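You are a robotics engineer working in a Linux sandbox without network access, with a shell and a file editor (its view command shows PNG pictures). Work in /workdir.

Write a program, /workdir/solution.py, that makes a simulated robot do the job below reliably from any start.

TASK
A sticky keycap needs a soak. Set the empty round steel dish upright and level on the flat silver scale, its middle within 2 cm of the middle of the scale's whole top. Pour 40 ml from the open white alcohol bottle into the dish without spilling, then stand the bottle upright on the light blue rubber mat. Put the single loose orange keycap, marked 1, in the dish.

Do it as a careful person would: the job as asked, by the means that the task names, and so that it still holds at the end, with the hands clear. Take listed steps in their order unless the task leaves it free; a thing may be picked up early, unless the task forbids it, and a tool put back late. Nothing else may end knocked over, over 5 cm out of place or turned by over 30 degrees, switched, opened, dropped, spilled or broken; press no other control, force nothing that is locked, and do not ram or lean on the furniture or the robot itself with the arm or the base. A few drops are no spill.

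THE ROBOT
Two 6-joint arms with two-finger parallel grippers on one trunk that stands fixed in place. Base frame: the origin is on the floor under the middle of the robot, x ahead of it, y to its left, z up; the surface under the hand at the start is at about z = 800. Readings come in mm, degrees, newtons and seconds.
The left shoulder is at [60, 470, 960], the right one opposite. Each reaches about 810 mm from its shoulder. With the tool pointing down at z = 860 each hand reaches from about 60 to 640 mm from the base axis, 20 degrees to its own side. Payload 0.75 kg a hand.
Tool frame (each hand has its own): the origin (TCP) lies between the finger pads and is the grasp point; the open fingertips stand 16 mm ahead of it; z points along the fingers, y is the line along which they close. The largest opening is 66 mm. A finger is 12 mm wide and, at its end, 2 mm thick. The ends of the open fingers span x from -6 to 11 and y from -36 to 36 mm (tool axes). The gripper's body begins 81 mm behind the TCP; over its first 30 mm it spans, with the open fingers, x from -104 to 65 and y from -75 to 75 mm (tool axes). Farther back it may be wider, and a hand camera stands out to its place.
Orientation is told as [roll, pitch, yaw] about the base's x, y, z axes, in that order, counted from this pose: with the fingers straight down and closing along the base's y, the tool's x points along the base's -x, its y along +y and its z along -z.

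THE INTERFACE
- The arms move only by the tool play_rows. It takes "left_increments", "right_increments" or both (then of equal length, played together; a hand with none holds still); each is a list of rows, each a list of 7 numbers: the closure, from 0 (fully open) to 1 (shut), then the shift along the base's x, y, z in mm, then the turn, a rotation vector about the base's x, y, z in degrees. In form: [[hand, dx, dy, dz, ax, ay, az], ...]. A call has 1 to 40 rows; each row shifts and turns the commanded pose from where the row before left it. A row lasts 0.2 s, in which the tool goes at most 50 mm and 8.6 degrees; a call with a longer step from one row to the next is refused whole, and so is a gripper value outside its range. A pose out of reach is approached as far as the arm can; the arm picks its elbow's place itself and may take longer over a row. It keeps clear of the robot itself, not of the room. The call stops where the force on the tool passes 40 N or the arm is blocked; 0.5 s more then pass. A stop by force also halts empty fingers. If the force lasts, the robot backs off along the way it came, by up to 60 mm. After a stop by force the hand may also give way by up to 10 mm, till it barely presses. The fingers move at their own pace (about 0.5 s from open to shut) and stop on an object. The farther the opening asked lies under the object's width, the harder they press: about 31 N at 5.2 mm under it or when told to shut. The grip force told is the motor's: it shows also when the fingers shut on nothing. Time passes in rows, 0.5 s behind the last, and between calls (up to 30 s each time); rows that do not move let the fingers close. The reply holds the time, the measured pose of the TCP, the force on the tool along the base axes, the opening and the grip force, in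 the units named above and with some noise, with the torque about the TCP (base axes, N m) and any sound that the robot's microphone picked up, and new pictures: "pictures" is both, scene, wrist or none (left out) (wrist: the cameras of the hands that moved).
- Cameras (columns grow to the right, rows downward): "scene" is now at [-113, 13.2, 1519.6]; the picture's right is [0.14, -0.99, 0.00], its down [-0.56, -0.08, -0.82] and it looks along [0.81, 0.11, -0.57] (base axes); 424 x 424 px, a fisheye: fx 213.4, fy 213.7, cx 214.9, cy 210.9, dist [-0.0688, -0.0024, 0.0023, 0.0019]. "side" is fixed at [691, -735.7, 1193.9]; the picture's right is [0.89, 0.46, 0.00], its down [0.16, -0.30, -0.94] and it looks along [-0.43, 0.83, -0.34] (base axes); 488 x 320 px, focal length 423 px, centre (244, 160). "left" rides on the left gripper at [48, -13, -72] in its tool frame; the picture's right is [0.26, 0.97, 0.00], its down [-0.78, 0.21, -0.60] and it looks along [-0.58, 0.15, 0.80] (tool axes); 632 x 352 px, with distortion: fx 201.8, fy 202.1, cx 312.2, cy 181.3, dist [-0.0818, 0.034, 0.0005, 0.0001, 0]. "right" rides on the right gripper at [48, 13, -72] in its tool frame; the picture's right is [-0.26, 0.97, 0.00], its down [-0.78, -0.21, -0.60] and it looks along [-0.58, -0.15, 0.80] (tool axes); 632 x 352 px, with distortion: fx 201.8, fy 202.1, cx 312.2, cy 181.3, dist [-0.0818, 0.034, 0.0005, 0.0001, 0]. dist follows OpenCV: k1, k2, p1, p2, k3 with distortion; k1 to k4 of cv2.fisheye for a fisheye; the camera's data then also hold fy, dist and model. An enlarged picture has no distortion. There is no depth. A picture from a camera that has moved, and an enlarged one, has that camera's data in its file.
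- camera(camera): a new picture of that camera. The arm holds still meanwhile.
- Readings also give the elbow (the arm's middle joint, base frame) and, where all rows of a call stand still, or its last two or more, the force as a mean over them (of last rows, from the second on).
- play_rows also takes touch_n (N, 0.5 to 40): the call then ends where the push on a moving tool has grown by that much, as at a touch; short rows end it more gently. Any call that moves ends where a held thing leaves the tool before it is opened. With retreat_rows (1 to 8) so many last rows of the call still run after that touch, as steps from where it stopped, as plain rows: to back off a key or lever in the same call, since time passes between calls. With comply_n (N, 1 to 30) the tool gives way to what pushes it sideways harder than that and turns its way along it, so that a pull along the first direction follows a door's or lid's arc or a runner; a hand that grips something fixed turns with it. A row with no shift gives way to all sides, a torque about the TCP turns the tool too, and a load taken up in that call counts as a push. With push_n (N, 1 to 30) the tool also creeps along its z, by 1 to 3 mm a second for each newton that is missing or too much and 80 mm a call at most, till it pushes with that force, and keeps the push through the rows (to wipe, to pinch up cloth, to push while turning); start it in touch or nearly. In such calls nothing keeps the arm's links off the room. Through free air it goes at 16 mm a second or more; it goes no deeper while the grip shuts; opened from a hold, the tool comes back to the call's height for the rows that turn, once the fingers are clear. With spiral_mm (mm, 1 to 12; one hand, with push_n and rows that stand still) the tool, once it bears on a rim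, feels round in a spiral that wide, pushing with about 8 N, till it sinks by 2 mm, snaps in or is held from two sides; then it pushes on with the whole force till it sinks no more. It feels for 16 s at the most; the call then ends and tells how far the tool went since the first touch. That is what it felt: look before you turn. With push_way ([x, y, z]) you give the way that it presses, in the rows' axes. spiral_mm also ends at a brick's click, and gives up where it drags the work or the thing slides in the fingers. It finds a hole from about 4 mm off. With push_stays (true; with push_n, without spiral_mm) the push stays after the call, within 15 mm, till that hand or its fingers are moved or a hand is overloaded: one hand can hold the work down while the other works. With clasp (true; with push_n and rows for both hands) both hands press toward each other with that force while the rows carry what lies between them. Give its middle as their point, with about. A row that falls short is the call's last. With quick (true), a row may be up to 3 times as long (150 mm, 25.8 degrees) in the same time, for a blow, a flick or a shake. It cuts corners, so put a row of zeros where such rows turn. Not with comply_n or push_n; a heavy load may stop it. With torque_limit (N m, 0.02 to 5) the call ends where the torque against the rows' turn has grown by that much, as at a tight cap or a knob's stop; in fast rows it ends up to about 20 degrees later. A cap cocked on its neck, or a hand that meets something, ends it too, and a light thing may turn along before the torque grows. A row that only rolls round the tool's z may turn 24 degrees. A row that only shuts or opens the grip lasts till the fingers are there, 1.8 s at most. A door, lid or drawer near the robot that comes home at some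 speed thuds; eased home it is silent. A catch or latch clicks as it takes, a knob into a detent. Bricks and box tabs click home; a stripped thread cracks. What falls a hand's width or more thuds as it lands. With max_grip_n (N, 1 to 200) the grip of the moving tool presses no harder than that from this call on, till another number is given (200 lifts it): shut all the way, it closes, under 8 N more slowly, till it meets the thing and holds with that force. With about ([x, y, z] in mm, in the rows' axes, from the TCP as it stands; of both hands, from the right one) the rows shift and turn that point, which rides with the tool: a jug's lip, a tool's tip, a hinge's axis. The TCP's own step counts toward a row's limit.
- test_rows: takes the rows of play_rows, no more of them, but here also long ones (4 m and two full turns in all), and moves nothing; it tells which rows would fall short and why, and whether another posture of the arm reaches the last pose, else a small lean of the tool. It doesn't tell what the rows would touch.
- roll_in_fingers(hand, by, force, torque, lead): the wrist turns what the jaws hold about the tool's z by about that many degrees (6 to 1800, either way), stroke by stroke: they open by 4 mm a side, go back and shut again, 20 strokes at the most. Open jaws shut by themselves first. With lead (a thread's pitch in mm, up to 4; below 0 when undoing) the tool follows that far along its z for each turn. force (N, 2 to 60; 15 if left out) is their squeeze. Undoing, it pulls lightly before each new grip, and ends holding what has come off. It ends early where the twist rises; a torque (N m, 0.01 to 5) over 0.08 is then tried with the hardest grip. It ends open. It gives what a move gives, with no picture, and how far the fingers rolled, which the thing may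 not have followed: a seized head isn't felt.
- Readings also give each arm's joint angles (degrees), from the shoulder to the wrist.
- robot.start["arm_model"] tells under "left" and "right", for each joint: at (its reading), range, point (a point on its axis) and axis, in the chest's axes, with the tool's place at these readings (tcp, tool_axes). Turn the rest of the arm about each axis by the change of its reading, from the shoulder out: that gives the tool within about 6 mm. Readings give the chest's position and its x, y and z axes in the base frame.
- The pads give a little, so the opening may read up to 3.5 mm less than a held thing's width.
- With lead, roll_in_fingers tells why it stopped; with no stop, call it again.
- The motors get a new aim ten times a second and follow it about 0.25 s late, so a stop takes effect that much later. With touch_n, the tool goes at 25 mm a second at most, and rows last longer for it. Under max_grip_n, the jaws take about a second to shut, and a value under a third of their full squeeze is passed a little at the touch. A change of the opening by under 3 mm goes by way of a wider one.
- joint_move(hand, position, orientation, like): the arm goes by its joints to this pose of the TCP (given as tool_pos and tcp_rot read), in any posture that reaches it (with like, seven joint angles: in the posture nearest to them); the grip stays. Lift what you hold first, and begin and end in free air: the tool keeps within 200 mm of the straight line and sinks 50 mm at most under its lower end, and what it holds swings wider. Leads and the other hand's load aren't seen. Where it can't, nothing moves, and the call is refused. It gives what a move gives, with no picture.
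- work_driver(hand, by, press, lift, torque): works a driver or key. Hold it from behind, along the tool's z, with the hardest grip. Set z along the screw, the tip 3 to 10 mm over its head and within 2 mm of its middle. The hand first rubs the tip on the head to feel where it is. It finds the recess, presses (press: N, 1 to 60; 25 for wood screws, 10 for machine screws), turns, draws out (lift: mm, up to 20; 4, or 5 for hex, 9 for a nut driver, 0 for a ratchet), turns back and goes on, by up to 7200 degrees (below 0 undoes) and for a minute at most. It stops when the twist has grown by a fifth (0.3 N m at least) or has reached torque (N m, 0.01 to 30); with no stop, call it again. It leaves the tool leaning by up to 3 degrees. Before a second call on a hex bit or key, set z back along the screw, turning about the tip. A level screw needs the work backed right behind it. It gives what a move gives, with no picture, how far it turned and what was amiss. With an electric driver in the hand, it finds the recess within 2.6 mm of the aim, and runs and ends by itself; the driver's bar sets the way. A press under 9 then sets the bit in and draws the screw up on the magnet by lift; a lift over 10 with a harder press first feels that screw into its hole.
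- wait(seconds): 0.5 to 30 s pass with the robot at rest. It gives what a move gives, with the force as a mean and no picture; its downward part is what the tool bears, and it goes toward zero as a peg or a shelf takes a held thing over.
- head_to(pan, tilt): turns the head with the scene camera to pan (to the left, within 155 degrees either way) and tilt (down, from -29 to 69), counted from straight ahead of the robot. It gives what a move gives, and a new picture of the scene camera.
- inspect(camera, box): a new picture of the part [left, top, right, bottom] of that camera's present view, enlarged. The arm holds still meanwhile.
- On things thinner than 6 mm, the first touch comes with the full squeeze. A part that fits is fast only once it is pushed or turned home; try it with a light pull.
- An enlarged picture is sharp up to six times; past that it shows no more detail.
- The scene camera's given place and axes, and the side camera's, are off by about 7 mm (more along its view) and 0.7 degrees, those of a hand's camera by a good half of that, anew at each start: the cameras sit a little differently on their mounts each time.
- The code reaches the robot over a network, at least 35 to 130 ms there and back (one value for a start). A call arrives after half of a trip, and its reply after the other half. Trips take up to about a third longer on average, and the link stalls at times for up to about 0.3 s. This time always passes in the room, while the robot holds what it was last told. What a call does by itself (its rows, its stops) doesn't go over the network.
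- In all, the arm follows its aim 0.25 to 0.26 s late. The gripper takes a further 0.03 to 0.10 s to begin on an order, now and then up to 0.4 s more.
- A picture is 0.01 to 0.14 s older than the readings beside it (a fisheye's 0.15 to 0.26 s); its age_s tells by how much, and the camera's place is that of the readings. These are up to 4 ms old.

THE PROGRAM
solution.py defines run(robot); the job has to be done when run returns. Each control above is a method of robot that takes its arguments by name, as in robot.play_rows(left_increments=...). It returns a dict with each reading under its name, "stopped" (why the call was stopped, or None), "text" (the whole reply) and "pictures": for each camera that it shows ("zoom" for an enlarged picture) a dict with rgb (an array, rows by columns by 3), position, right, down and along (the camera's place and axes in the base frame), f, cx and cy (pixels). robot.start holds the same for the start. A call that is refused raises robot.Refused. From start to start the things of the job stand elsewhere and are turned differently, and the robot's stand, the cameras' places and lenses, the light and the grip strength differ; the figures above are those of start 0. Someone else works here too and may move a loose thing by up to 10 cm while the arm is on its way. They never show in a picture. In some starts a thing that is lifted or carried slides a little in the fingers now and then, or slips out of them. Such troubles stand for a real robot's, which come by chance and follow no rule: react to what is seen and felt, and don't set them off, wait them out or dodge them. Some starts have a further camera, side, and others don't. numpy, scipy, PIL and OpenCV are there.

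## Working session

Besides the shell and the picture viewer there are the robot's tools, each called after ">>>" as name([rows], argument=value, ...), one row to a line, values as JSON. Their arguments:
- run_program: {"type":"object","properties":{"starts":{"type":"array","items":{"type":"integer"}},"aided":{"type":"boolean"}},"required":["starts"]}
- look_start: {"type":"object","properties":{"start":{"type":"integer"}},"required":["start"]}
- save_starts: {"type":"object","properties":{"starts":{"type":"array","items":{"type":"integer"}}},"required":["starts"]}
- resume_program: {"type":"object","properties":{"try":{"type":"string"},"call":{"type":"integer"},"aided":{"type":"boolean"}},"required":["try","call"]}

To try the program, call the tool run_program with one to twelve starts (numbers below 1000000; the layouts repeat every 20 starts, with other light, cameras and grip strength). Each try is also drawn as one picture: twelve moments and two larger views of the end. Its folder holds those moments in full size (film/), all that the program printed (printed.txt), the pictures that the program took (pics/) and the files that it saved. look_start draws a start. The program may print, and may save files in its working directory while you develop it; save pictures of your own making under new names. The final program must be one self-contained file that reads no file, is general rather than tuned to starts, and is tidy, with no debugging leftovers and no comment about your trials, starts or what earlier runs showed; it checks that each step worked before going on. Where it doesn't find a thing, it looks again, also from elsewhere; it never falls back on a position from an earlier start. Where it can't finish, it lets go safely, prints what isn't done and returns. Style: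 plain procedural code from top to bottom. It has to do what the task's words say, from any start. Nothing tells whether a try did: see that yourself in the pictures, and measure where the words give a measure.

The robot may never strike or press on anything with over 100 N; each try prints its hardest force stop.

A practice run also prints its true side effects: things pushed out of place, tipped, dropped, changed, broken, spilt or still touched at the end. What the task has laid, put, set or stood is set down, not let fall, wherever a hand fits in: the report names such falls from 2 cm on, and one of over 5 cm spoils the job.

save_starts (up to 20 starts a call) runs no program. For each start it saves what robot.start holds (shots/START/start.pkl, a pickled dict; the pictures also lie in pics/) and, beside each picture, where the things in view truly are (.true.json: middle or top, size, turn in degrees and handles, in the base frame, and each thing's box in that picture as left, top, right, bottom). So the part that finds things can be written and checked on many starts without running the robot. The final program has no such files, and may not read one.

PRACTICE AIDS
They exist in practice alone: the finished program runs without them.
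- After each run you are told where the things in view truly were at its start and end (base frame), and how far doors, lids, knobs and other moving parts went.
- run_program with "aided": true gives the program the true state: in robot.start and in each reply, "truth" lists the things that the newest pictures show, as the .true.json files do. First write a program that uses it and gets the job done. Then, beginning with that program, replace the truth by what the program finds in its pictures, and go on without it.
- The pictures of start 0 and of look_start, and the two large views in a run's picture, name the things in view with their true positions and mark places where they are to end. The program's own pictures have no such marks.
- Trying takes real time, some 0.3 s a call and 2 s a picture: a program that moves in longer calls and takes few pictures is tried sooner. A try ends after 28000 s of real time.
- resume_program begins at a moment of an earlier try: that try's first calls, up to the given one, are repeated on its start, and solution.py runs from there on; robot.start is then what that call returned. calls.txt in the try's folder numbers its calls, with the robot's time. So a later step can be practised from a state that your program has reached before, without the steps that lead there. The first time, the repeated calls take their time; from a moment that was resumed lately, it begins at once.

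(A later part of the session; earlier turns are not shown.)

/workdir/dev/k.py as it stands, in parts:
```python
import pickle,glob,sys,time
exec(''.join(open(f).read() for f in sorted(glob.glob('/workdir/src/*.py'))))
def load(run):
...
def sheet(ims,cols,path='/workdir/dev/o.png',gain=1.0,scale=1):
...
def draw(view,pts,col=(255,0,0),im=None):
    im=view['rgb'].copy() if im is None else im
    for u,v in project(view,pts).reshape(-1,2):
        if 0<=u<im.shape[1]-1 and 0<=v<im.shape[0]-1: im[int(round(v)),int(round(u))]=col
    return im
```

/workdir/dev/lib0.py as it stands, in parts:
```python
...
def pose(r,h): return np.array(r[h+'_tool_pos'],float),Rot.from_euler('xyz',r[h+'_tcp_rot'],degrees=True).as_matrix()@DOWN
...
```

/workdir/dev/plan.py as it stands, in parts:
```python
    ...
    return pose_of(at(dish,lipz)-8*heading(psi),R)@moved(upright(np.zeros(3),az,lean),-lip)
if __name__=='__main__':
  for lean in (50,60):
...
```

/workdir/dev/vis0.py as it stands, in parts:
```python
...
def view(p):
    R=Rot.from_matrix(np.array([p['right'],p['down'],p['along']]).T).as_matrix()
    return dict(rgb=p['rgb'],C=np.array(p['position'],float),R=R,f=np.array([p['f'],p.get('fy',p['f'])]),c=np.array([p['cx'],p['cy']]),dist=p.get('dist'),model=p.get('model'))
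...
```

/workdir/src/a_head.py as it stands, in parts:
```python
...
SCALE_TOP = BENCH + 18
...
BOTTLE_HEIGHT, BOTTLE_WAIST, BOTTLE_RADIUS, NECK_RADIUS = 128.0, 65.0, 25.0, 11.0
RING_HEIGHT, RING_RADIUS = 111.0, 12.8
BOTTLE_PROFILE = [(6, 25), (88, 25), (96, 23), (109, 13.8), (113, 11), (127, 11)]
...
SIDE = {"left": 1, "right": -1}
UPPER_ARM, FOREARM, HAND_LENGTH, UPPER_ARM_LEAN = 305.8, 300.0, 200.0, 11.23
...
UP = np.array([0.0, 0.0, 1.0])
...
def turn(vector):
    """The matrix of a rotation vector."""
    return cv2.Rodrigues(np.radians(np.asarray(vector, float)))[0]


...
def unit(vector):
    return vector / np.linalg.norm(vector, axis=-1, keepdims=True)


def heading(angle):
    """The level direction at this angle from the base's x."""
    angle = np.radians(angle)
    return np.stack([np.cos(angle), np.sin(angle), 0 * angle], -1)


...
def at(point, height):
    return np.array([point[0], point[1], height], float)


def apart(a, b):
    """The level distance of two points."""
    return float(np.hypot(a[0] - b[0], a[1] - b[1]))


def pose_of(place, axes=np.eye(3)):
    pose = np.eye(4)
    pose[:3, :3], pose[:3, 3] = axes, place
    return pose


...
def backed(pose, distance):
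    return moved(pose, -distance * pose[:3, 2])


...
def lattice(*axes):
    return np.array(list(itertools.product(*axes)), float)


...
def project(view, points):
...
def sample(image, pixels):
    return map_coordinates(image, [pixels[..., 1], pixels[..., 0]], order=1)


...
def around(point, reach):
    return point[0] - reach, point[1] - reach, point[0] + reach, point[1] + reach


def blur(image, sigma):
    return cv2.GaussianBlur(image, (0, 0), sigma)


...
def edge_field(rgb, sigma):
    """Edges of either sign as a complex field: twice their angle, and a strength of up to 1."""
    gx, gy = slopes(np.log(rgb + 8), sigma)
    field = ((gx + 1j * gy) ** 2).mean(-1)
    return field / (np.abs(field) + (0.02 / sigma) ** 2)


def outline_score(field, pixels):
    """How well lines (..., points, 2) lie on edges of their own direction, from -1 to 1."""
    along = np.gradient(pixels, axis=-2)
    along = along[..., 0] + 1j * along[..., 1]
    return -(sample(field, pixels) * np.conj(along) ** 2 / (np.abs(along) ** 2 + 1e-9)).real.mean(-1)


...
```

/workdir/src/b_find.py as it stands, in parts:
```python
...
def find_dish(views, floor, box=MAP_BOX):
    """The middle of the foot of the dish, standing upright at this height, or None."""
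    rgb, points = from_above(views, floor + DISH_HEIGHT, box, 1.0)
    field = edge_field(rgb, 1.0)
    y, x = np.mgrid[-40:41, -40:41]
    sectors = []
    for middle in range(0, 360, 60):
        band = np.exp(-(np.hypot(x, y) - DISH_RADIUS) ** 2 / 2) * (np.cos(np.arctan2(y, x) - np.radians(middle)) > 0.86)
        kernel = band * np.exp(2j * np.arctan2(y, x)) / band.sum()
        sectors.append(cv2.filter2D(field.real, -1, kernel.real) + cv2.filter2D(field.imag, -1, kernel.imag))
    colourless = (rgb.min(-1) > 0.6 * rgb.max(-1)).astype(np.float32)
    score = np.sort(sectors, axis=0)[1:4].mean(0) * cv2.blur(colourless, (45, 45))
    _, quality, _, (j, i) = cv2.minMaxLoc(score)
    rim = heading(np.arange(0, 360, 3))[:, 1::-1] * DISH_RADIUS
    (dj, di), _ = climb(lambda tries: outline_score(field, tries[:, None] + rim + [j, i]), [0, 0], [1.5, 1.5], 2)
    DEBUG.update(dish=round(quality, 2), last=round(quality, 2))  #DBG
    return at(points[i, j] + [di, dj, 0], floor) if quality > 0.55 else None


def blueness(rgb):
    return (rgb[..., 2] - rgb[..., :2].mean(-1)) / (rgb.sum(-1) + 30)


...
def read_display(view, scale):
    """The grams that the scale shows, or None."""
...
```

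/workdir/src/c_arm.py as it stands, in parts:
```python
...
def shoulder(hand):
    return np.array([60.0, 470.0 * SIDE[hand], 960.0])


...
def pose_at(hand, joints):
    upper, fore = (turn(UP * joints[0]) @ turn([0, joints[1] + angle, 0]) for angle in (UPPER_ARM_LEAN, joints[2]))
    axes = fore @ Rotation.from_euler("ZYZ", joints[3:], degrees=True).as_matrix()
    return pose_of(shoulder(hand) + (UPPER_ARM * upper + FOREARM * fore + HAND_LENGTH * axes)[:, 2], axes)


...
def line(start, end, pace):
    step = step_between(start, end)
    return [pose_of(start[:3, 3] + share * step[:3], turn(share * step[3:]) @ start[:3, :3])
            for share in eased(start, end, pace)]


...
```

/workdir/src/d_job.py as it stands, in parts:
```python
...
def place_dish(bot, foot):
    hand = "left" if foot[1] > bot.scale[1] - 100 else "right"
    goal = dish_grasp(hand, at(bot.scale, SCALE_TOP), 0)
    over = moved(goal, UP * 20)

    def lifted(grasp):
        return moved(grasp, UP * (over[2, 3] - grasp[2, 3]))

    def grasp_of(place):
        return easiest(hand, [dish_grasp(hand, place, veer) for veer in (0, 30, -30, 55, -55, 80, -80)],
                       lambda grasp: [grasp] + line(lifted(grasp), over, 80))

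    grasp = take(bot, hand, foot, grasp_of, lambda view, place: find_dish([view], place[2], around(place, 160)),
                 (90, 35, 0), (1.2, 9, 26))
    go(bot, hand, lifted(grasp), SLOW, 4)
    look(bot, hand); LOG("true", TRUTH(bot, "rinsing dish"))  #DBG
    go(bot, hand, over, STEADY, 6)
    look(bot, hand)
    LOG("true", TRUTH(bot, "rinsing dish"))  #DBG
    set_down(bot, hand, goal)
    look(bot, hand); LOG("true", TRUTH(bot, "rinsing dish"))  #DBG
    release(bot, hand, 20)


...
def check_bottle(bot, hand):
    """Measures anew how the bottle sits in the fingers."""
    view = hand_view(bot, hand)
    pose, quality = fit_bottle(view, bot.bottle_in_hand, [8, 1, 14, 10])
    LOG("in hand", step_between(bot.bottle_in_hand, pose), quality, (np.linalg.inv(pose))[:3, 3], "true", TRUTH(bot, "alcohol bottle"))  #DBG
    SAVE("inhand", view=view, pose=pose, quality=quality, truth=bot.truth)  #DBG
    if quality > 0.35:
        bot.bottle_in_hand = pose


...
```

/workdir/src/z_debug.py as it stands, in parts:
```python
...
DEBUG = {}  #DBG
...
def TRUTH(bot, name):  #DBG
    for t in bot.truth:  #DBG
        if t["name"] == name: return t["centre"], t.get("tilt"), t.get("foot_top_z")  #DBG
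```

View /workdir/dev/o.png

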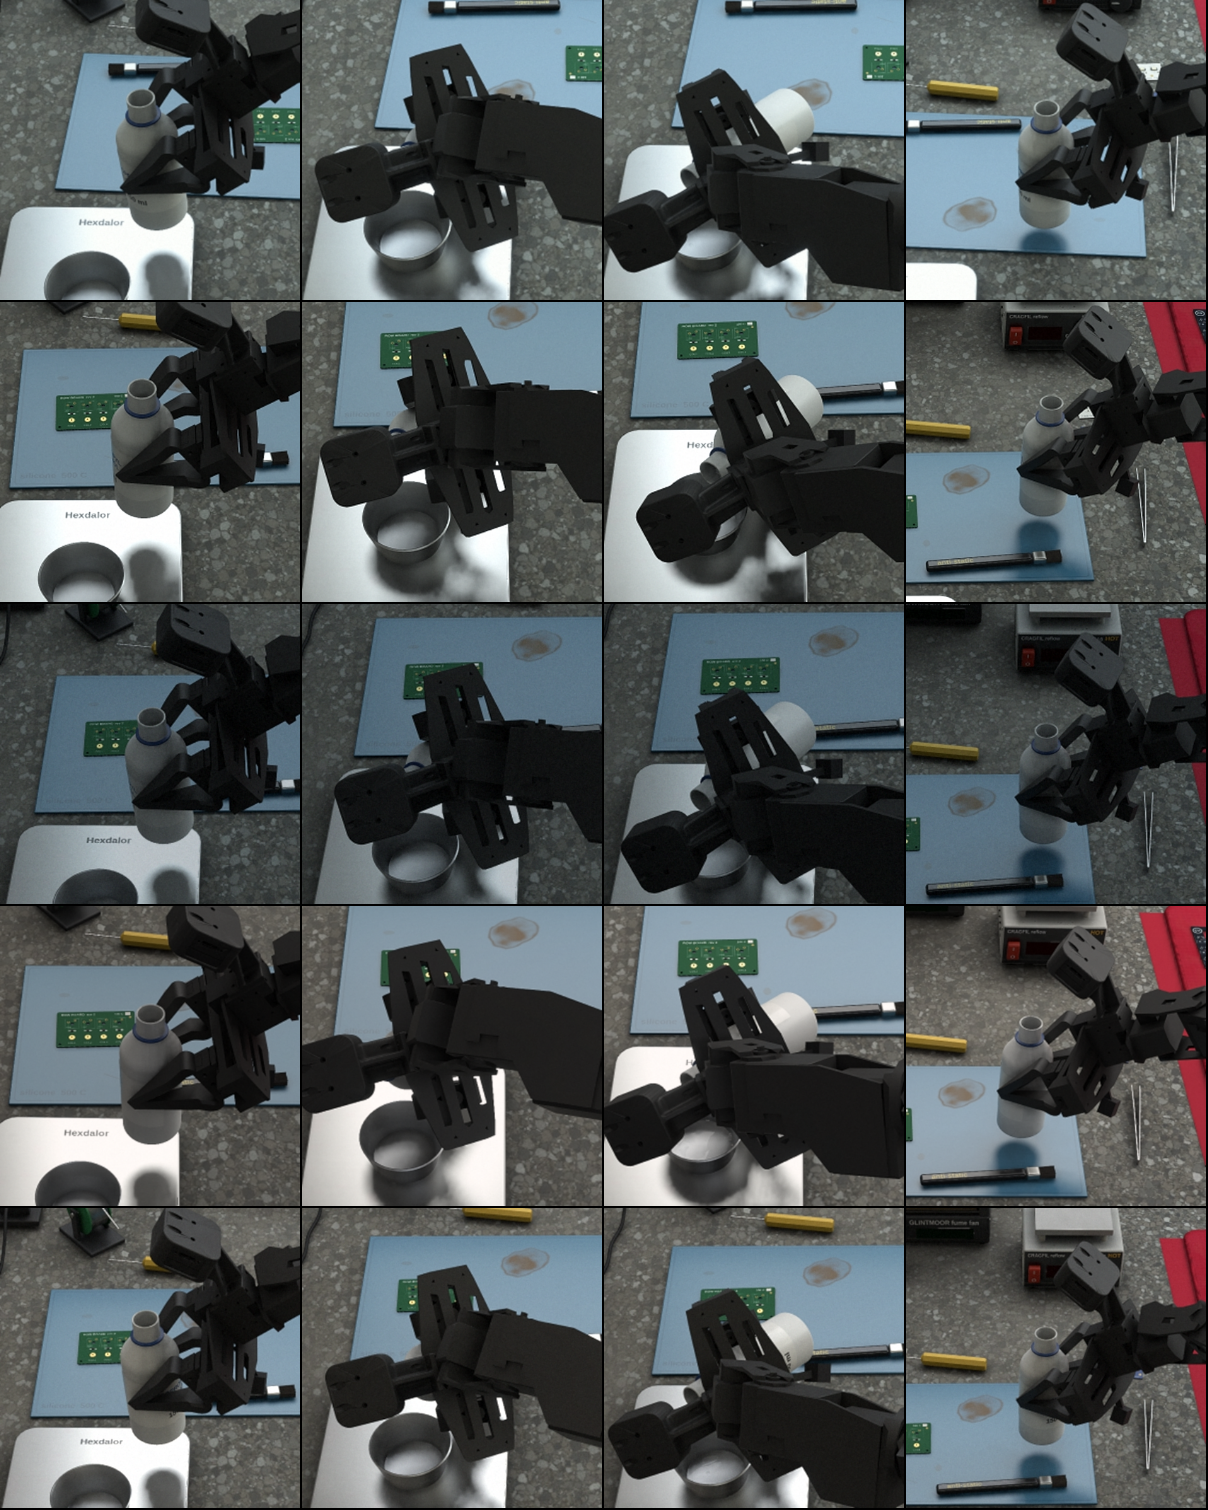

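```bash
cd /workdir && cat > dev/w1.py <<'E'
exec(open('/workdir/dev/k.py').read())
ims=[]
def outline(view,pose,im,col):
    hs=np.arange(0,128,1.0); rs=np.interp(hs,*np.transpose(BOTTLE_PROFILE))
    foot,ax=pose[:3,3],pose[:3,2]; t=view['place']-foot; t=unit(t-ax*(t@ax)); c=np.cross(ax,t)
    pts=np.vstack([foot+np.outer(hs,ax)+s*np.outer(rs,c) for s in (1,-1)])
    a=np.radians(np.arange(0,360,4))
    for h,r in [(128,10),(111,12.8),(0,25)]:
        pts=np.vstack([pts,foot+h*ax+r*(np.outer(np.cos(a),t)+np.outer(np.sin(a),c))])
    return draw(view,pts,col,im)
for s in (42,44):
    R=[r for r in load(f'014_start{s}') if r.tag=='watch']
    for r in [R[0],R[2],R[5],R[9]]:
        ims.append(outline(r.view,r.pose,None,(255,0,0)))
sheet(ims,2)
E
python3 dev/w1.py
```

```text
(no output)
```

View /workdir/dev/o.png

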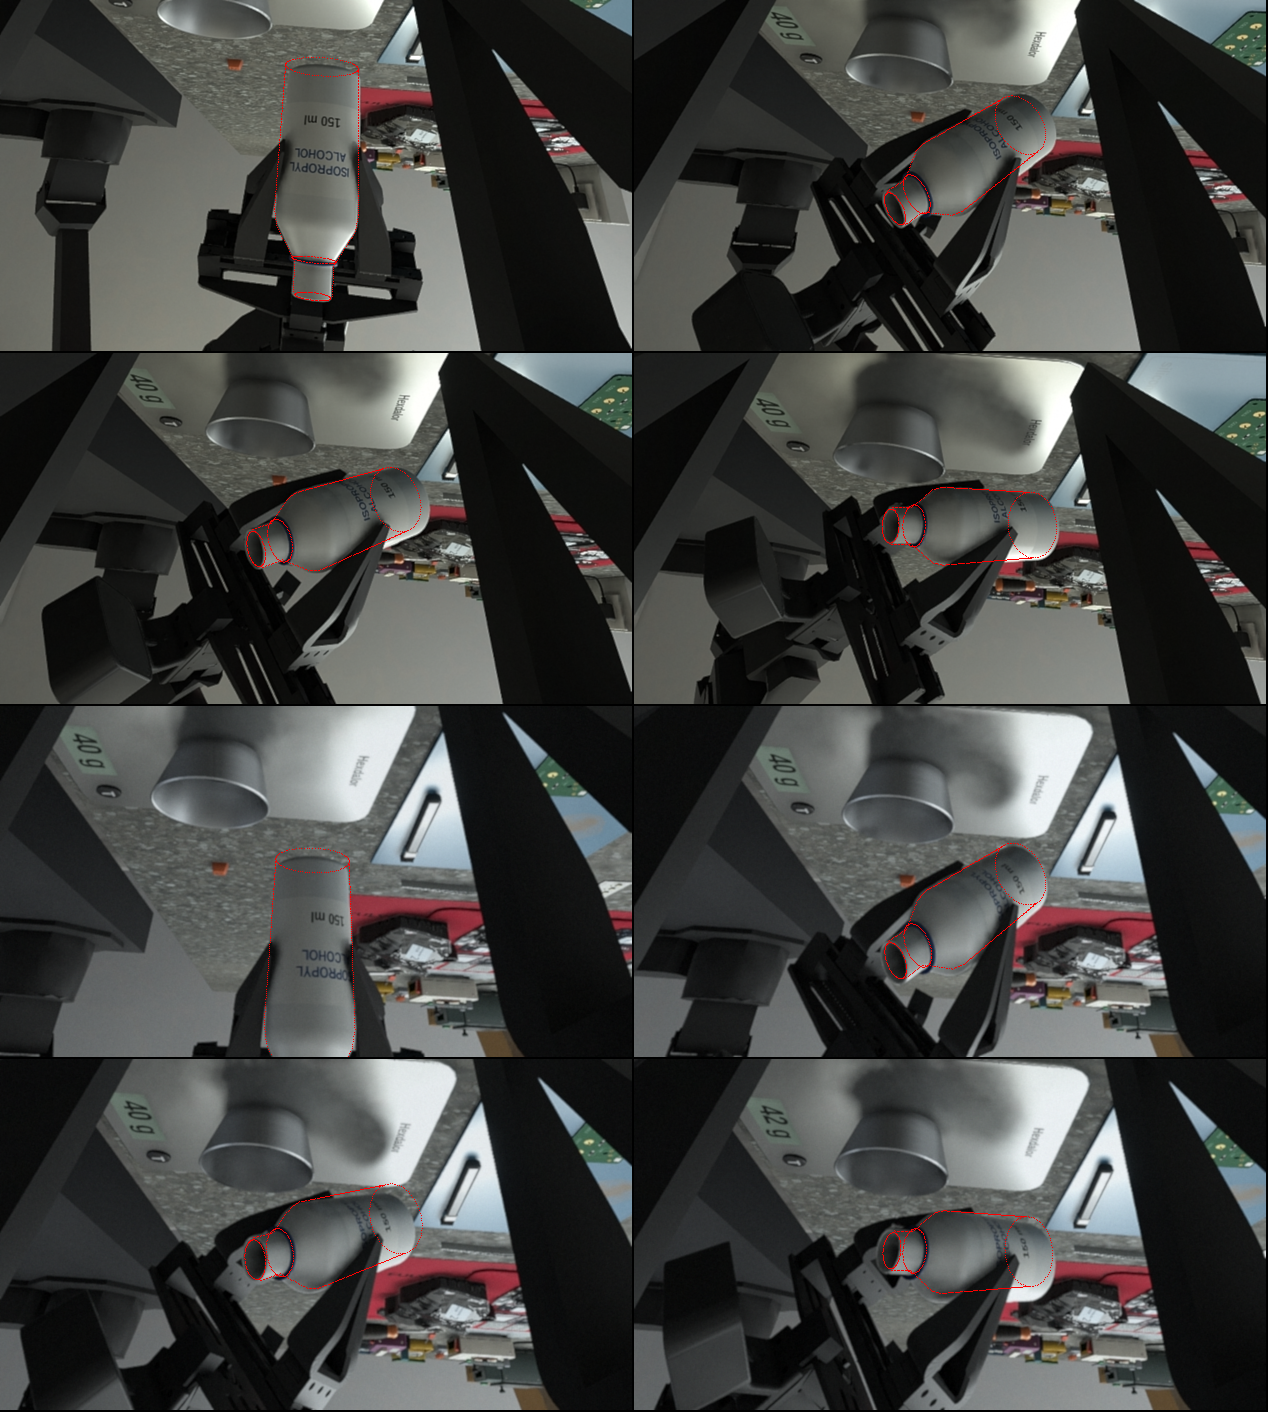

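```bash
cd /workdir && cat > dev/w2.py <<'E'
exec(open('/workdir/dev/k.py').read())
from scipy.optimize import minimize
def rater(view, sigma, FOOT=0.1):
    field, blue = edge_field(view["rgb"], sigma), blur(blueness(view["rgb"]), sigma)
    heights = np.arange(BOTTLE_PROFILE[0][0], BOTTLE_PROFILE[-1][0], 3.0)
    radii = np.interp(heights, *np.transpose(BOTTLE_PROFILE))
    arc, circle = heading(np.linspace(-70, 70, 13)), heading(np.arange(0, 360, 15))
    def rate(feet,axes):
        feet, axes = feet[:, None], axes[:, None]
        rise = ((view["place"] - feet) * axes).sum(-1)
        toward = view["place"] - feet - rise[..., None] * axes
        distance, toward = np.linalg.norm(toward, axis=-1), unit(toward)
        across = np.cross(axes, toward)
        def pixels(*values):
            height, radius, cos, sin = (np.asarray(value)[..., None] for value in values)
            return project(view, feet + height * axes + radius * (cos * toward + sin * across))
        cos = np.clip((radii + np.gradient(radii, heights) * (rise - heights)) / distance, -0.8, 0.8)
        sides = sum(outline_score(field, pixels(heights, radii, cos, s * np.sqrt(1 - cos ** 2))) for s in (1, -1))
        mouth = outline_score(field, pixels(BOTTLE_HEIGHT, NECK_RADIUS - 1, circle[:, 0], circle[:, 1]))
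        foot = outline_score(field, pixels(1.5, 24, arc[:, 0], arc[:, 1]))
        ring, neck, slope = (sample(blue, pixels(RING_HEIGHT + dh, r, arc[:, 0], arc[:, 1]))
                             for dh, r in [(0, RING_RADIUS), (7, NECK_RADIUS), (-7, RING_RADIUS + 3.5)])
        return 0.25 * sides + 0.1 * mouth + FOOT*foot+0.4 * np.tanh((ring - np.maximum(neck, slope)) / 0.1).mean(-1)
    return rate
def fit5(views,pose,spans,FOOT=0.1,prior=0.0):
    leads, waist = np.zeros((1, 5)), pose[:3] @ [0, 0, 100, 1]
    spans=np.array(spans,float)
    for step,sp in [(2.0,spans*[1,1,1,0,0]),(2.0,np.minimum(spans,[2,2,2,4,4])),(1.0,np.minimum(spans,1)),(1.0,np.minimum(spans,1)),(0.5,np.minimum(spans,.5))]:
        steps = lattice(*[np.arange(-round(span / step), round(span / step) + 1) for span in sp])
        tries = np.unique((leads[:, None] + step * steps).reshape(-1, 5), axis=0)
        axes = unit(np.c_[np.radians(tries[:,3:]),np.ones(len(tries))]) @ pose[:3, :3].T
        feet = waist + tries[:, :3] @ pose[:3, :3].T - 100 * axes
        scores=0
        for view in views:
            pixel = np.linalg.norm(waist - view["place"]) / view["f"][0]
            scores = scores+rater(view, max(0.8, 0.5 * step / pixel),FOOT)(feet,axes)/len(views)
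        scores=scores-prior*((tries/[10,10,10,4,4])**2).sum(1)
        leads = tries[np.argsort(-scores)[:16]]
    return pose_of(feet[scores.argmax()], pose[:3, :3] @ turn([-leads[0,4], leads[0, 3], 0])), scores.max()
if __name__=='__main__':
  for s in sys.argv[1:]:
    R=[r for r in load(f'014_start{s}') if r.tag=='watch']
    for i,r in enumerate(R):
        T={t['name']:t for t in r.truth}
        if 'rinsing dish' in T: dish=np.array(T['rinsing dish']['centre'])
        true=np.array(T['alcohol bottle']['centre'])-at(dish,0)
        err=lambda p: p[:3]@[0,0,64,1]-at(r.dish,0)-true
        tilt=lambda p: np.degrees(np.arccos(p[2,2]))
        t=time.time(); p1,q1=fit5([r.view],r.guess,[16,16,16,5,5]); t=time.time()-t
        p2,q2=fit5([r.view,r.head],r.guess,[16,16,16,5,5])
        print(s,i,T['alcohol bottle']['tilt'],'old',err(r.pose).round(),'%.0f'%tilt(r.pose),'new',err(p1).round(),'%.0f %.2f'%(tilt(p1),q1),'both',err(p2).round(),'%.0f %.2f'%(tilt(p2),q2),'%.1fs'%t)
E
python3 dev/w2.py 42 44 > /tmp/a.txt & python3 dev/w2.py 41 59 > /tmp/b.txt; wait; cat /tmp/a.txt /tmp/b.txt
```

```text
42 0 1 old [-2.  6. -1.] 1 new [-2.  2.  0.] 6 0.81 both [-1.  0. -0.] 2 0.79 0.4s
42 1 47 old [ -4. -11.  -1.] 46 new [-1. -0.  1.] 48 0.85 both [-1.  4.  1.] 48 0.47 0.5s
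42 2 56 old [ -5. -19.  -2.] 55 new [-1. -5. -0.] 56 0.84 both [ -1. -13.  -2.] 56 0.44 0.5s
42 3 61 old [-4. -6.  0.] 61 new [-1.  1.  1.] 61 0.86 both [-1. -1.  1.] 62 0.48 0.6s
42 4 63 old [ -5. -16.  -4.] 62 new [-1. -8. -2.] 63 0.82 both [-2.  0.  0.] 64 0.49 0.5s
42 5 67 old [ -4. -15.  -2.] 66 new [-1. -1.  0.] 68 0.82 both [-1.  0.  0.] 67 0.50 0.5s
42 6 71 old [ -4. -13.  -3.] 70 new [-1. -6. -1.] 70 0.83 both [-2. -1.  0.] 71 0.51 0.5s
42 7 73 old [ -4. -12.  -2.] 72 new [-1. -5. -1.] 73 0.83 both [-1. -0. -0.] 73 0.53 0.5s
42 8 76 old [-3.  1.  0.] 75 new [-1. -5. -1.] 76 0.82 both [-1.  0.  0.] 76 0.55 0.5s
42 9 79 old [-3. -0. -0.] 78 new [-1.  2.  0.] 79 0.82 both [-1. -0. -0.] 80 0.56 0.5s
42 10 82 old [-3.  1. -0.] 81 new [-1.  1.  0.] 83 0.82 both [-1. -0. -0.] 83 0.55 0.5s
42 11 2 old [0. 0. 0.] 1 new [1. 0. 0.] 2 0.80 both [0. 1. 1.] 2 0.71 0.5s
42 12 2 old [ 4. -8.  0.] 0 new [ 2. -3.  0.] 1 0.85 both [0. 0. 1.] 2 0.73 0.4s
42 13 1 old [ 2. -4.  1.] 0 new [  5. -11.  -0.] 3 0.75 both [-1.  1.  2.] 2 0.70 0.5s
44 0 1 old [-0.  4. -2.] 0 new [-0.  4.  1.] 3 0.37 both [ 0. -0. -0.] 1 0.54 0.4s
44 1 47 old [ 2. -1. -1.] 46 new [ 0. -5. -0.] 47 0.86 both [-0. -1.  1.] 47 0.56 0.4s
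44 2 57 old [ -0. -23.  -7.] 54 new [ 1. -3. -1.] 56 0.83 both [-0.  1.  1.] 57 0.45 0.4s
44 3 62 old [ -0. -21.  -8.] 60 new [-0. -6. -2.] 62 0.82 both [-0. -1. -1.] 62 0.42 0.4s
44 4 65 old [ 2. -6. -3.] 63 new [ 0. -5. -1.] 65 0.81 both [0. 1. 1.] 66 0.42 0.4s
44 5 69 old [ 2. -5. -4.] 66 new [-0. -6. -1.] 69 0.80 both [-0. -7. -2.] 69 0.43 0.4s
44 6 72 old [ 2. -7. -4.] 69 new [ 0. -7. -2.] 72 0.80 both [-0.  0.  1.] 72 0.48 0.4s
44 7 74 old [ 3. -2. -3.] 71 new [ 1. -3. -0.] 74 0.83 both [-0.  0.  1.] 74 0.47 0.5s
44 8 77 old [ 2. -8. -5.] 75 new [-0. -1. -0.] 78 0.79 both [-0. -1. -0.] 78 0.44 0.4s
44 9 80 old [  1. -30. -11.] 78 new [ 1. -7. -1.] 81 0.76 both [-0.  0.  1.] 80 0.45 0.4s
44 10 3 old [  6. -20.   1.] 0 new [ 22. -50. -13.] 5 0.29 both [ 21. -49. -13.] 3 0.18 0.5s
44 11 1 old [ 13. -27.  -1.] 1 new [ 0. -6. -0.] 2 0.78 both [-1. -2.  0.] 1 0.72 0.4s
44 12 2 old [ 1. -9. -2.] 0 new [  5. -14.  -4.] 5 0.73 both [-1. -2. -2.] 3 0.59 0.4s
41 0 4 old [  1. -13.  -0.] 1 new [-1.  1.  0.] 6 0.85 both [-1. -0. -1.] 4 0.76 0.4s
41 1 46 old [ 1. -3. -1.] 45 new [ 0. -6. -1.] 45 0.84 both [-0.  0.  1.] 46 0.53 0.5s
41 2 56 old [ 0. -4. -1.] 55 new [-0. -7. -1.] 55 0.82 both [-1. -3. -0.] 57 0.41 0.5s
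41 3 60 old [ 1. -4. -1.] 60 new [-1.  2.  1.] 61 0.80 both [-1.  3.  1.] 61 0.46 0.5s
41 4 63 old [ 0. -3. -0.] 63 new [-1. -5. -1.] 62 0.80 both [-1.  0.  1.] 63 0.46 0.5s
41 5 66 old [ 1. -3. -1.] 65 new [ 0. -4. -1.] 66 0.79 both [-0.  1. -0.] 66 0.44 0.5s
41 6 70 old [ 1. -0.  1.] 69 new [-0. -6.  0.] 69 0.79 both [-1. -0.  2.] 70 0.43 0.5s
41 7 72 old [ 0. -4. -1.] 72 new [-1. -4. -1.] 73 0.77 both [-1. -0.  0.] 72 0.44 0.4s
41 8 75 old [ 1. -8. -2.] 75 new [ 0. -8. -2.] 75 0.76 both [-1. -1. -0.] 76 0.43 0.5s
41 9 78 old [ 1. -4. -1.] 78 new [-1.  6.  2.] 79 0.77 both [-1.  0. -0.] 78 0.45 0.5s
41 10 81 old [ 0. -3. -1.] 80 new [-1.  0. -0.] 81 0.79 both [-1. -1. -0.] 81 0.46 0.5s
41 11 1 old [-1. -1. -1.] 3 new [-1.  0.  1.] 3 0.79 both [-1. -1. -1.] 1 0.69 0.4s
41 12 2 old [-3.  6.  0.] 1 new [-2.  1.  1.] 4 0.76 both [-1. -0.  0.] 2 0.67 0.5s
41 13 1 old [  4. -14.  -2.] 1 new [  3. -14.  -3.] 4 0.74 both [-0. -1.  0.] 1 0.65 0.5s
41 14 1 old [ 1. -2.  1.] 0 new [-1.  2.  1.] 5 0.76 both [-0. -1.  1.] 2 0.69 0.5s
41 15 2 old [  3. -10.  -1.] 0 new [ 0. -4. -1.] 1 0.78 both [-1.  1.  0.] 1 0.71 0.6s
41 16 1 old [ 2. -6. -0.] 0 new [  3. -10.  -1.] 3 0.76 both [-1. -0.  1.] 1 0.69 0.5s
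59 0 2 old [-1. -3. -1.] 0 new [-1. -3. -1.] 0 0.77 both [-1. -1. -1.] 2 0.75 0.4s
59 1 47 old [ -3. -13.  -2.] 45 new [-1. -2.  0.] 47 0.86 both [-1. -1.  0.] 47 0.56 0.4s
59 2 57 old [ -3. -11.  -2.] 56 new [-1.  2.  1.] 57 0.85 both [-1.  1.  1.] 57 0.42 0.4s
59 3 61 old [ -4. -15.  -3.] 59 new [-1. -6. -1.] 60 0.84 both [-1. -4. -1.] 61 0.42 0.4s
59 4 64 old [ -3. -14.  -3.] 63 new [-0. -5. -1.] 64 0.83 both [-1.  4.  2.] 66 0.47 0.4s
59 5 67 old [ -3. -12.  -4.] 66 new [-1. -7. -1.] 68 0.82 both [-1. -1.  0.] 68 0.46 0.5s
59 6 71 old [ -3. -15.  -4.] 69 new [-1. -4. -1.] 71 0.80 both [-1. -1.  0.] 72 0.48 0.4s
59 7 74 old [-3. -6. -1.] 73 new [-2. -6. -1.] 74 0.83 both [-2. -1.  0.] 74 0.50 0.5s
59 8 76 old [ -3. -14.  -5.] 74 new [-1. -5. -1.] 76 0.82 both [-1. -1. -0.] 76 0.48 0.5s
59 9 80 old [ -4. -13.  -3.] 78 new [-2. -6. -1.] 80 0.82 both [-2.  1.  1.] 80 0.45 0.5s
59 10 2 old [  3. -12.  -1.] 2 new [-1. -5. -1.] 2 0.76 both [-2. -2. -0.] 3 0.69 0.4s
59 11 1 old [ 1. -7. -1.] 2 new [-1. -3. -1.] 1 0.84 both [-2. -1. -0.] 1 0.71 0.4s
59 12 2 old [-1. -4. -1.] 0 new [  4. -13.  -3.] 4 0.72 both [-2. -1.  0.] 3 0.66 0.4s
```

```bash
cd /workdir && cat > dev/play2.py <<'E'
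exec(open('/workdir/dev/k.py').read())
np.set_printoptions(precision=2, suppress=True, linewidth=220)
rows=[]
for run in sys.argv[1:]:
    for r in load(run):
        if r.tag=='move':
            p=pose_at(r.hand,r.got); w=backed(p,HAND_LENGTH)[:3,3]-shoulder(r.hand); t=backed(p,80)[:3,3]-shoulder(r.hand)
            rows.append((run,r.hand,r.got-r.before,r.cmd-r.got,np.hypot(*w[:2]),np.hypot(*t[:2]),r.width,r.slack,r.got-r.want,r.rows,r.got))
pickle.dump(rows,open('/workdir/dev/moves.pkl','wb'))
im=np.full((900,1350,3),255,np.uint8)
for j in range(6):
    ox,oy=(j%3)*450,(j//3)*450
    sc=70 if j in(1,2) else 250
    for k in np.arange(-3,3.1,0.5):
        y=int(oy+225-k*sc)
        if oy<y<oy+450: cv2.line(im,(ox,y),(ox+440,y),(200,200,200) if k else (0,0,0)); cv2.putText(im,str(k),(ox,y),0,0.4,(0,0,0))
    for run,h,d,e,w,t,width,slack,miss,n,got in rows:
        if abs(d[j])>0.4 and n<25:
            c=(255,0,0) if d[j]>0 else (0,0,255)
            cv2.circle(im,(int(ox+(t-150)*0.75),int(np.clip(oy+225-e[j]*sc,oy,oy+449))),3 if h=='right' else 2,c,-1 if 36<width<54 and abs(width-40)>1 else 1)
cv2.imwrite('/workdir/dev/o.png',im[...,::-1])
E
python3 dev/play2.py 013 014_start41 014_start42 014_start43 014_start44 014_start59
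```

```text
(no output)
```

View /workdir/dev/o.png

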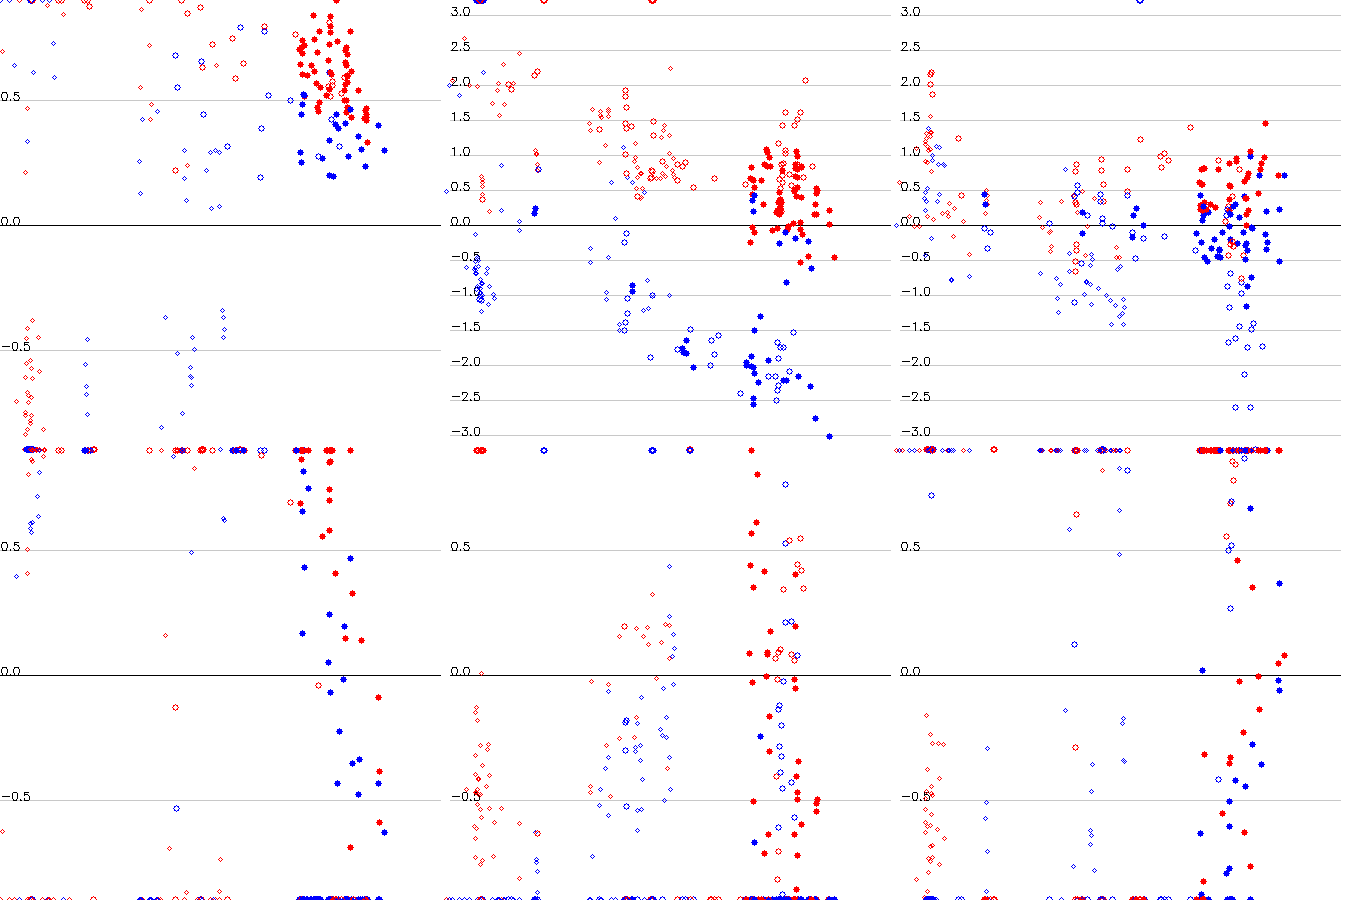

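```bash
cd /workdir && cat > dev/play3.py <<'E'
exec(open('/workdir/dev/k.py').read())
np.set_printoptions(precision=2, suppress=True, linewidth=220)
R=load(sys.argv[1]); prev={}
for r in R:
    if r.tag=='move':
        if r.hand=='right':
          p=prev.get(r.hand)
          if p is not None: print(r.rows,'w%.0f'%r.width,'J2 %.0f wanted %.2f dcmd %.2f moved %.2f e %.2f slack %.2f'%(r.got[1],r.want[1]-r.before[1],r.cmd[1]-p.cmd[1],r.got[1]-r.before[1],r.cmd[1]-r.got[1],r.slack[1]),'drift %.2f'%(r.before[1]-p.got[1]),'| J3 wanted %.2f dcmd %.2f moved %.2f e %.2f'%(r.want[2]-r.before[2],r.cmd[2]-p.cmd[2],r.got[2]-r.before[2],r.cmd[2]-r.got[2]))
        prev[r.hand]=r
E
python3 dev/play3.py 014_start42
```

```text
6 w66 J2 -31 wanted 0.02 dcmd 0.21 moved -0.05 e -0.42 slack -0.58 drift -0.33 | J3 wanted 1.91 dcmd 1.87 moved 1.88 e 2.00
29 w66 J2 -18 wanted 12.19 dcmd 14.29 moved 12.89 e 1.33 slack 0.70 drift -0.35 | J3 wanted 45.85 dcmd 45.54 moved 45.67 e 1.57
7 w66 J2 -9 wanted 8.82 dcmd 9.69 moved 8.98 e 2.00 slack 0.70 drift 0.04 | J3 wanted 2.54 dcmd 2.08 moved 2.38 e 1.24
7 w66 J2 4 wanted 12.81 dcmd 13.24 moved 13.07 e 2.14 slack 0.70 drift 0.04 | J3 wanted -2.26 dcmd -3.27 moved -2.01 e -0.05
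14 w46 J2 -11 wanted -14.96 dcmd -16.87 moved -14.88 e 0.16 slack -0.70 drift -0.01 | J3 wanted -2.78 dcmd -2.30 moved -2.56 e 0.43
25 w46 J2 36 wanted 45.78 dcmd 46.90 moved 47.12 e 0.13 slack 0.70 drift -0.19 | J3 wanted -68.15 dcmd -68.26 moved -67.20 e -0.27
3 w46 J2 36 wanted -1.34 dcmd -2.73 moved -0.16 e -2.43 slack -0.70 drift 0.00 | J3 wanted -0.94 dcmd -0.94 moved -1.38 e 0.18
2 w46 J2 35 wanted -1.18 dcmd -1.12 moved -1.29 e -2.25 slack -0.70 drift 0.00 | J3 wanted 0.44 dcmd 0.73 moved 0.21 e 0.70
20 w46 J2 31 wanted -2.22 dcmd -0.58 moved -3.16 e 0.36 slack 0.70 drift -0.03 | J3 wanted 2.99 dcmd 2.65 moved 3.16 e 0.21
5 w46 J2 36 wanted 4.96 dcmd 5.12 moved 4.58 e 0.87 slack 0.70 drift 0.02 | J3 wanted -4.56 dcmd -4.82 moved -4.41 e -0.21
3 w46 J2 38 wanted 2.45 dcmd 2.50 moved 2.37 e 0.96 slack 0.70 drift 0.03 | J3 wanted -2.44 dcmd -2.49 moved -2.25 e -0.35
3 w46 J2 38 wanted -1.67 dcmd -3.03 moved -0.89 e -1.30 slack -0.70 drift 0.13 | J3 wanted 4.65 dcmd 5.08 moved 4.63 e 0.30
3 w46 J2 39 wanted 1.82 dcmd 3.21 moved 0.93 e 1.03 slack 0.70 drift -0.05 | J3 wanted -4.31 dcmd -4.61 moved -3.93 e -0.45
3 w46 J2 40 wanted 1.58 dcmd 1.62 moved 1.54 e 1.08 slack 0.70 drift 0.03 | J3 wanted -0.19 dcmd -0.23 moved -0.17 e -0.47
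2 w46 J2 40 wanted -0.15 dcmd -0.88 moved 0.06 e 0.09 slack -0.05 drift 0.04 | J3 wanted 1.07 dcmd 1.49 moved 0.84 e 0.25
3 w46 J2 40 wanted 0.35 dcmd 1.11 moved 0.03 e 1.18 slack 0.70 drift -0.01 | J3 wanted -0.24 dcmd -0.63 moved -0.01 e -0.45
3 w46 J2 40 wanted -0.86 dcmd -2.24 moved 0.04 e -1.13 slack -0.70 drift 0.03 | J3 wanted 3.52 dcmd 3.96 moved 3.35 e 0.22
3 w46 J2 40 wanted 0.24 dcmd 1.41 moved -0.06 e 0.41 slack 0.48 drift -0.08 | J3 wanted -1.06 dcmd -1.40 moved -0.74 e -0.52
15 w46 J2 34 wanted -6.64 dcmd -8.15 moved -6.16 e -1.51 slack -0.70 drift -0.08 | J3 wanted 3.02 dcmd 3.41 moved 2.77 e 0.32
22 w46 J2 33 wanted 0.21 dcmd 0.69 moved -1.01 e 0.19 slack 0.70 drift 0.00 | J3 wanted -0.70 dcmd -0.62 moved -0.29 e -0.00
18 w46 J2 38 wanted 5.35 dcmd 5.37 moved 5.35 e 0.15 slack 0.70 drift 0.07 | J3 wanted -8.83 dcmd -8.87 moved -8.68 e -0.03
8 w46 J2 41 wanted 2.57 dcmd 2.58 moved 2.57 e 0.17 slack 0.70 drift -0.01 | J3 wanted 2.23 dcmd 2.59 moved 1.67 e 0.88
4 w46 J2 42 wanted 1.32 dcmd 1.36 moved 1.31 e 0.24 slack 0.70 drift -0.01 | J3 wanted 0.35 dcmd 0.27 moved 0.37 e 0.58
4 w46 J2 43 wanted 1.20 dcmd 1.23 moved 1.00 e 0.46 slack 0.70 drift 0.00 | J3 wanted 0.20 dcmd 0.15 moved 0.52 e 0.21
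12 w66 J2 23 wanted -20.59 dcmd -22.21 moved -19.88 e -1.85 slack -0.70 drift -0.01 | J3 wanted 21.34 dcmd 21.87 moved 21.00 e 1.02
26 w66 J2 -29 wanted -53.61 dcmd -51.69 moved -52.37 e -1.17 slack -0.70 drift 0.00 | J3 wanted 7.10 dcmd 3.86 moved 2.35 e 2.54
29 w40 J2 11 wanted 40.25 dcmd 42.64 moved 40.51 e 1.08 slack 0.70 drift -0.12 | J3 wanted 5.78 dcmd 5.33 moved 6.72 e 0.92
5 w40 J2 17 wanted 6.04 dcmd 6.23 moved 5.86 e 1.45 slack 0.70 drift -0.00 | J3 wanted 1.41 dcmd 1.09 moved 1.64 e 0.32
4 w40 J2 21 wanted 3.87 dcmd 3.99 moved 4.06 e 1.38 slack 0.70 drift 0.00 | J3 wanted 0.97 dcmd 0.76 moved 0.75 e 0.29
17 w16 J2 13 wanted -8.59 dcmd -10.38 moved -7.97 e -1.05 slack -0.70 drift 0.02 | J3 wanted -4.68 dcmd -4.52 moved -4.77 e 0.47
22 w16 J2 50 wanted 35.54 dcmd 38.80 moved 36.56 e 1.17 slack 0.70 drift 0.02 | J3 wanted -62.86 dcmd -65.70 moved -63.45 e -1.68
2 w16 J2 50 wanted -1.02 dcmd -2.50 moved -0.04 e -1.29 slack -0.70 drift 0.00 | J3 wanted 0.60 dcmd 1.15 moved 0.29 e -0.83
2 w16 J2 50 wanted -0.98 dcmd -0.90 moved -0.22 e -1.98 slack -0.70 drift 0.00 | J3 wanted 0.30 dcmd 0.16 moved -0.31 e -0.35
2 w16 J2 49 wanted -0.77 dcmd -0.70 moved -0.78 e -1.90 slack -0.70 drift 0.00 | J3 wanted 0.61 dcmd 0.50 moved 0.58 e -0.44
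8 w16 J2 51 wanted 3.73 dcmd 4.51 moved 1.70 e 0.87 slack 0.70 drift 0.04 | J3 wanted -1.38 dcmd -0.61 moved 0.07 e -0.96
4 w16 J2 52 wanted 2.03 dcmd 2.08 moved 1.53 e 1.43 slack 0.70 drift 0.00 | J3 wanted -1.45 dcmd -1.57 moved -0.38 e -2.15
6 w16 J2 55 wanted 2.98 dcmd 3.07 moved 2.89 e 1.61 slack 0.70 drift 0.00 | J3 wanted -1.12 dcmd -1.33 moved -0.87 e -2.61
8 w28 J2 50 wanted -6.45 dcmd -7.92 moved -4.74 e -1.68 slack -0.70 drift 0.10 | J3 wanted -2.75 dcmd -2.51 moved -4.03 e -0.89
32 w28 J2 -29 wanted -80.28 dcmd -79.20 moved -79.37 e -1.51 slack -0.70 drift 0.00 | J3 wanted 68.77 dcmd 65.95 moved 62.39 e 2.68
```

```bash
cd /workdir && cat > dev/play4.py <<'E'
exec(open('/workdir/dev/k.py').read())
np.set_printoptions(precision=1, suppress=True, linewidth=220)
for run in sys.argv[1:]:
  R=[r for r in load(run) if r.tag=='move']
  for hand in SIDE:
    M=[r for r in R if r.hand==hand]
    out=[]
    for j in (0,1,2):
        o=[]; lastsign=0; laste=None; lastgot=None
        for r in M:
            d=r.got[j]-r.before[j]; e=r.cmd[j]-r.got[j]
            if abs(d)>0.3:
                if lastsign*d<0 and r.rows<18 and lastrows<18 and np.abs(r.got-lastgot)[:3].max()<22: o.append('%.1f'%((e-laste)*np.sign(d))+('@%d'%r.got[1] if j==1 else ''))
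                lastsign,laste,lastgot,lastrows=np.sign(d),e,r.got,r.rows
        out.append(' '.join(o[:9]))
    print(run,hand[0],' | '.join(out))
E
python3 dev/play4.py 013 014_start41 014_start42 014_start43 014_start44 014_start59
```

```text
013 l 0.3 | 1.5@-16 2.0@9 | 1.0 0.3 0.5
013 r 0.4 0.4 0.3 | 2.6@21 2.4@35 2.8@36 2.7@32 2.2@23 2.5@12 2.5@50 3.6@49 | 0.8 0.9 0.1 0.4 0.5
014_start41 l 0.1 -0.1 | 2.1@-22 2.3@4 | 0.6 0.8 0.4
014_start41 r 0.2 0.0 0.1 0.1 | 2.3@10 3.0@47 2.5@33 2.2@16 2.6@32 2.2@38 2.4@23 2.5@19 3.0@51 | 0.9 1.0 1.3 1.0 1.3 1.0 0.8 0.8 0.2
014_start42 l 0.1 | 2.2@-46 1.4@-16 2.3@22 2.3@11 | -0.0 0.6 0.6 0.2
014_start42 r 0.2 0.1 0.1 0.0 | 2.0@-10 2.3@37 2.3@38 2.6@33 2.3@23 2.4@13 2.8@50 3.3@50 | 1.3 0.6 0.7 0.7 0.7 0.8 -0.2 -0.1 1.7
014_start43 l 0.2 | 2.5@-11 2.6@3 | 0.3 -0.0
014_start43 r 0.2 0.2 0.3 | 2.1@16 2.6@19 3.0@42 2.6@18 3.0@40 | 0.9 1.0 0.8 0.7 0.7 0.9 1.4 1.1 0.5
014_start44 l 0.8 0.5 | 2.2@0 1.9@0 2.1@9 2.2@10 | 0.6 0.5 0.9
014_start44 r 0.3 0.1 0.4 0.3 | 1.4@-30 1.2@4 2.3@41 2.8@41 3.1@41 1.8@16 2.2@12 2.4@49 3.4@47 | 0.5 0.8 0.7 0.3 0.8 1.2 0.4 -0.5
014_start59 l 0.3 | 2.2@7 2.0@8 | 1.0
014_start59 r 0.1 0.1 | 2.0@16 2.7@20 2.8@54 2.8@55 3.3@51 2.6@55 3.0@56 2.6@24 2.6@40 | 1.1 0.8 1.1 1.0 1.7 0.0 0.5 0.0 0.2
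```

```bash
cd /workdir && cat > dev/d1.py <<'E'
exec(open('/workdir/dev/k.py').read().replace("for f in sorted","for f in sorted"))
src=open('/workdir/src/b_find.py').read().replace("if quality > 0.55 else None\n\n\ndef blueness","if quality > 0.0 else None\n\n\ndef blueness")
exec(src)
for run in sys.argv[1:]:
    R=load(run); scale=[r for r in R if r.tag=='survey'][0].scale
    o=[]
    for r in R:
        if r.tag=='look':
            T={t['name']:t for t in r.truth}
            if 'rinsing dish' in T and T['rinsing dish']['foot_top_z'][0]<802:
                d=at(T['rinsing dish']['centre'],800)
                f=find_dish([r.view],800,around(d,160)); q=DEBUG['dish']
                # best false: blank out the dish
                v=dict(r.view); im=v['rgb'].copy()
                hull=cv2.convexHull(np.int32(project(v,np.vstack([d+UP*h+heading(np.arange(0,360,10))*42 for h in (0,30)]))))
                m=cv2.fillConvexPoly(np.zeros(im.shape[:2],np.uint8),hull,1); im[m>0]=blur(im,30)[m>0]; v['rgb']=im
                find_dish([v],800,around(d,160))
                o.append('h%d: %.2f (%d) false %.2f'%(r.pose[2,3]-800,q,apart(f,d),DEBUG['dish']))
    print(run,o)
    o=[]
    for r in R:
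        if r.tag=='watch' and apart(r.pose[:3,3],r.dish)<130:
            f=find_dish([r.view],SCALE_TOP,around(r.dish,140)); q=DEBUG['dish']
            g=read_display(r.view,scale)
            o.append('%.2f (%d) %s'%(q,apart(f,r.dish),g))
    print('   obs',o)
E
python3 dev/d1.py 014_start41 014_start42 014_start43 014_start44 014_start59
```

```text
014_start41 ['h114: 0.70 (8) false 0.28', 'h59: 0.65 (7) false 0.36', 'h26: 0.60 (7) false 0.28']
   obs ['0.73 (3) None', '0.64 (2) None', '0.59 (2) 40', '0.56 (2) 40', '0.63 (2) 40', '0.63 (2) 40', '0.69 (2) 40', '0.61 (2) 40']
014_start42 ['h113: 0.62 (6) false 0.27', 'h111: 0.75 (6) false 0.27', 'h61: 0.44 (148) false 0.44', 'h114: 0.74 (5) false 0.23', 'h60: 0.65 (6) false 0.29', 'h26: 0.59 (6) false 0.32', 'h25: 0.56 (6) false 0.31']
   obs ['0.66 (3) None', '0.69 (3) None', '0.60 (2) None', '0.64 (3) None', '0.62 (3) None', '0.58 (3) None', '0.61 (3) 40', '0.63 (2) 40']
014_start43 ['h113: 0.84 (4) false 0.25', 'h60: 0.61 (5) false 0.28', 'h26: 0.56 (5) false 0.34']
   obs ['0.75 (3) None', '0.53 (2) 40', '0.56 (2) 40', '0.58 (2) 40', '0.50 (1) 40', '0.60 (2) 40', '0.56 (2) 40', '0.57 (1) 40', '0.60 (2) 40', '0.50 (1) 48']
014_start44 ['h112: 0.69 (11) false 0.49', 'h109: 0.82 (10) false 0.41', 'h60: 0.59 (11) false 0.31', 'h25: 0.53 (11) false 0.28', 'h108: 0.85 (10) false 0.42', 'h58: 0.60 (11) false 0.31', 'h26: 0.54 (11) false 0.28', 'h109: 0.86 (10) false 0.40', 'h57: 0.59 (12) false 0.31', 'h25: 0.55 (11) false 0.29']
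   obs ['0.72 (2) 40', '0.66 (2) 40', '0.67 (2) 40', '0.66 (2) 40', '0.69 (2) 40', '0.62 (2) 40', '0.63 (2) 40']
014_start59 ['h108: 0.83 (5) false 0.35', 'h57: 0.64 (6) false 0.33', 'h25: 0.55 (6) false 0.26']
   obs ['0.80 (3) None', '0.60 (2) 40', '0.63 (2) 40', '0.57 (2) 40', '0.60 (2) 40', '0.61 (2) 40', '0.61 (3) 40', '0.66 (2) 40']
```

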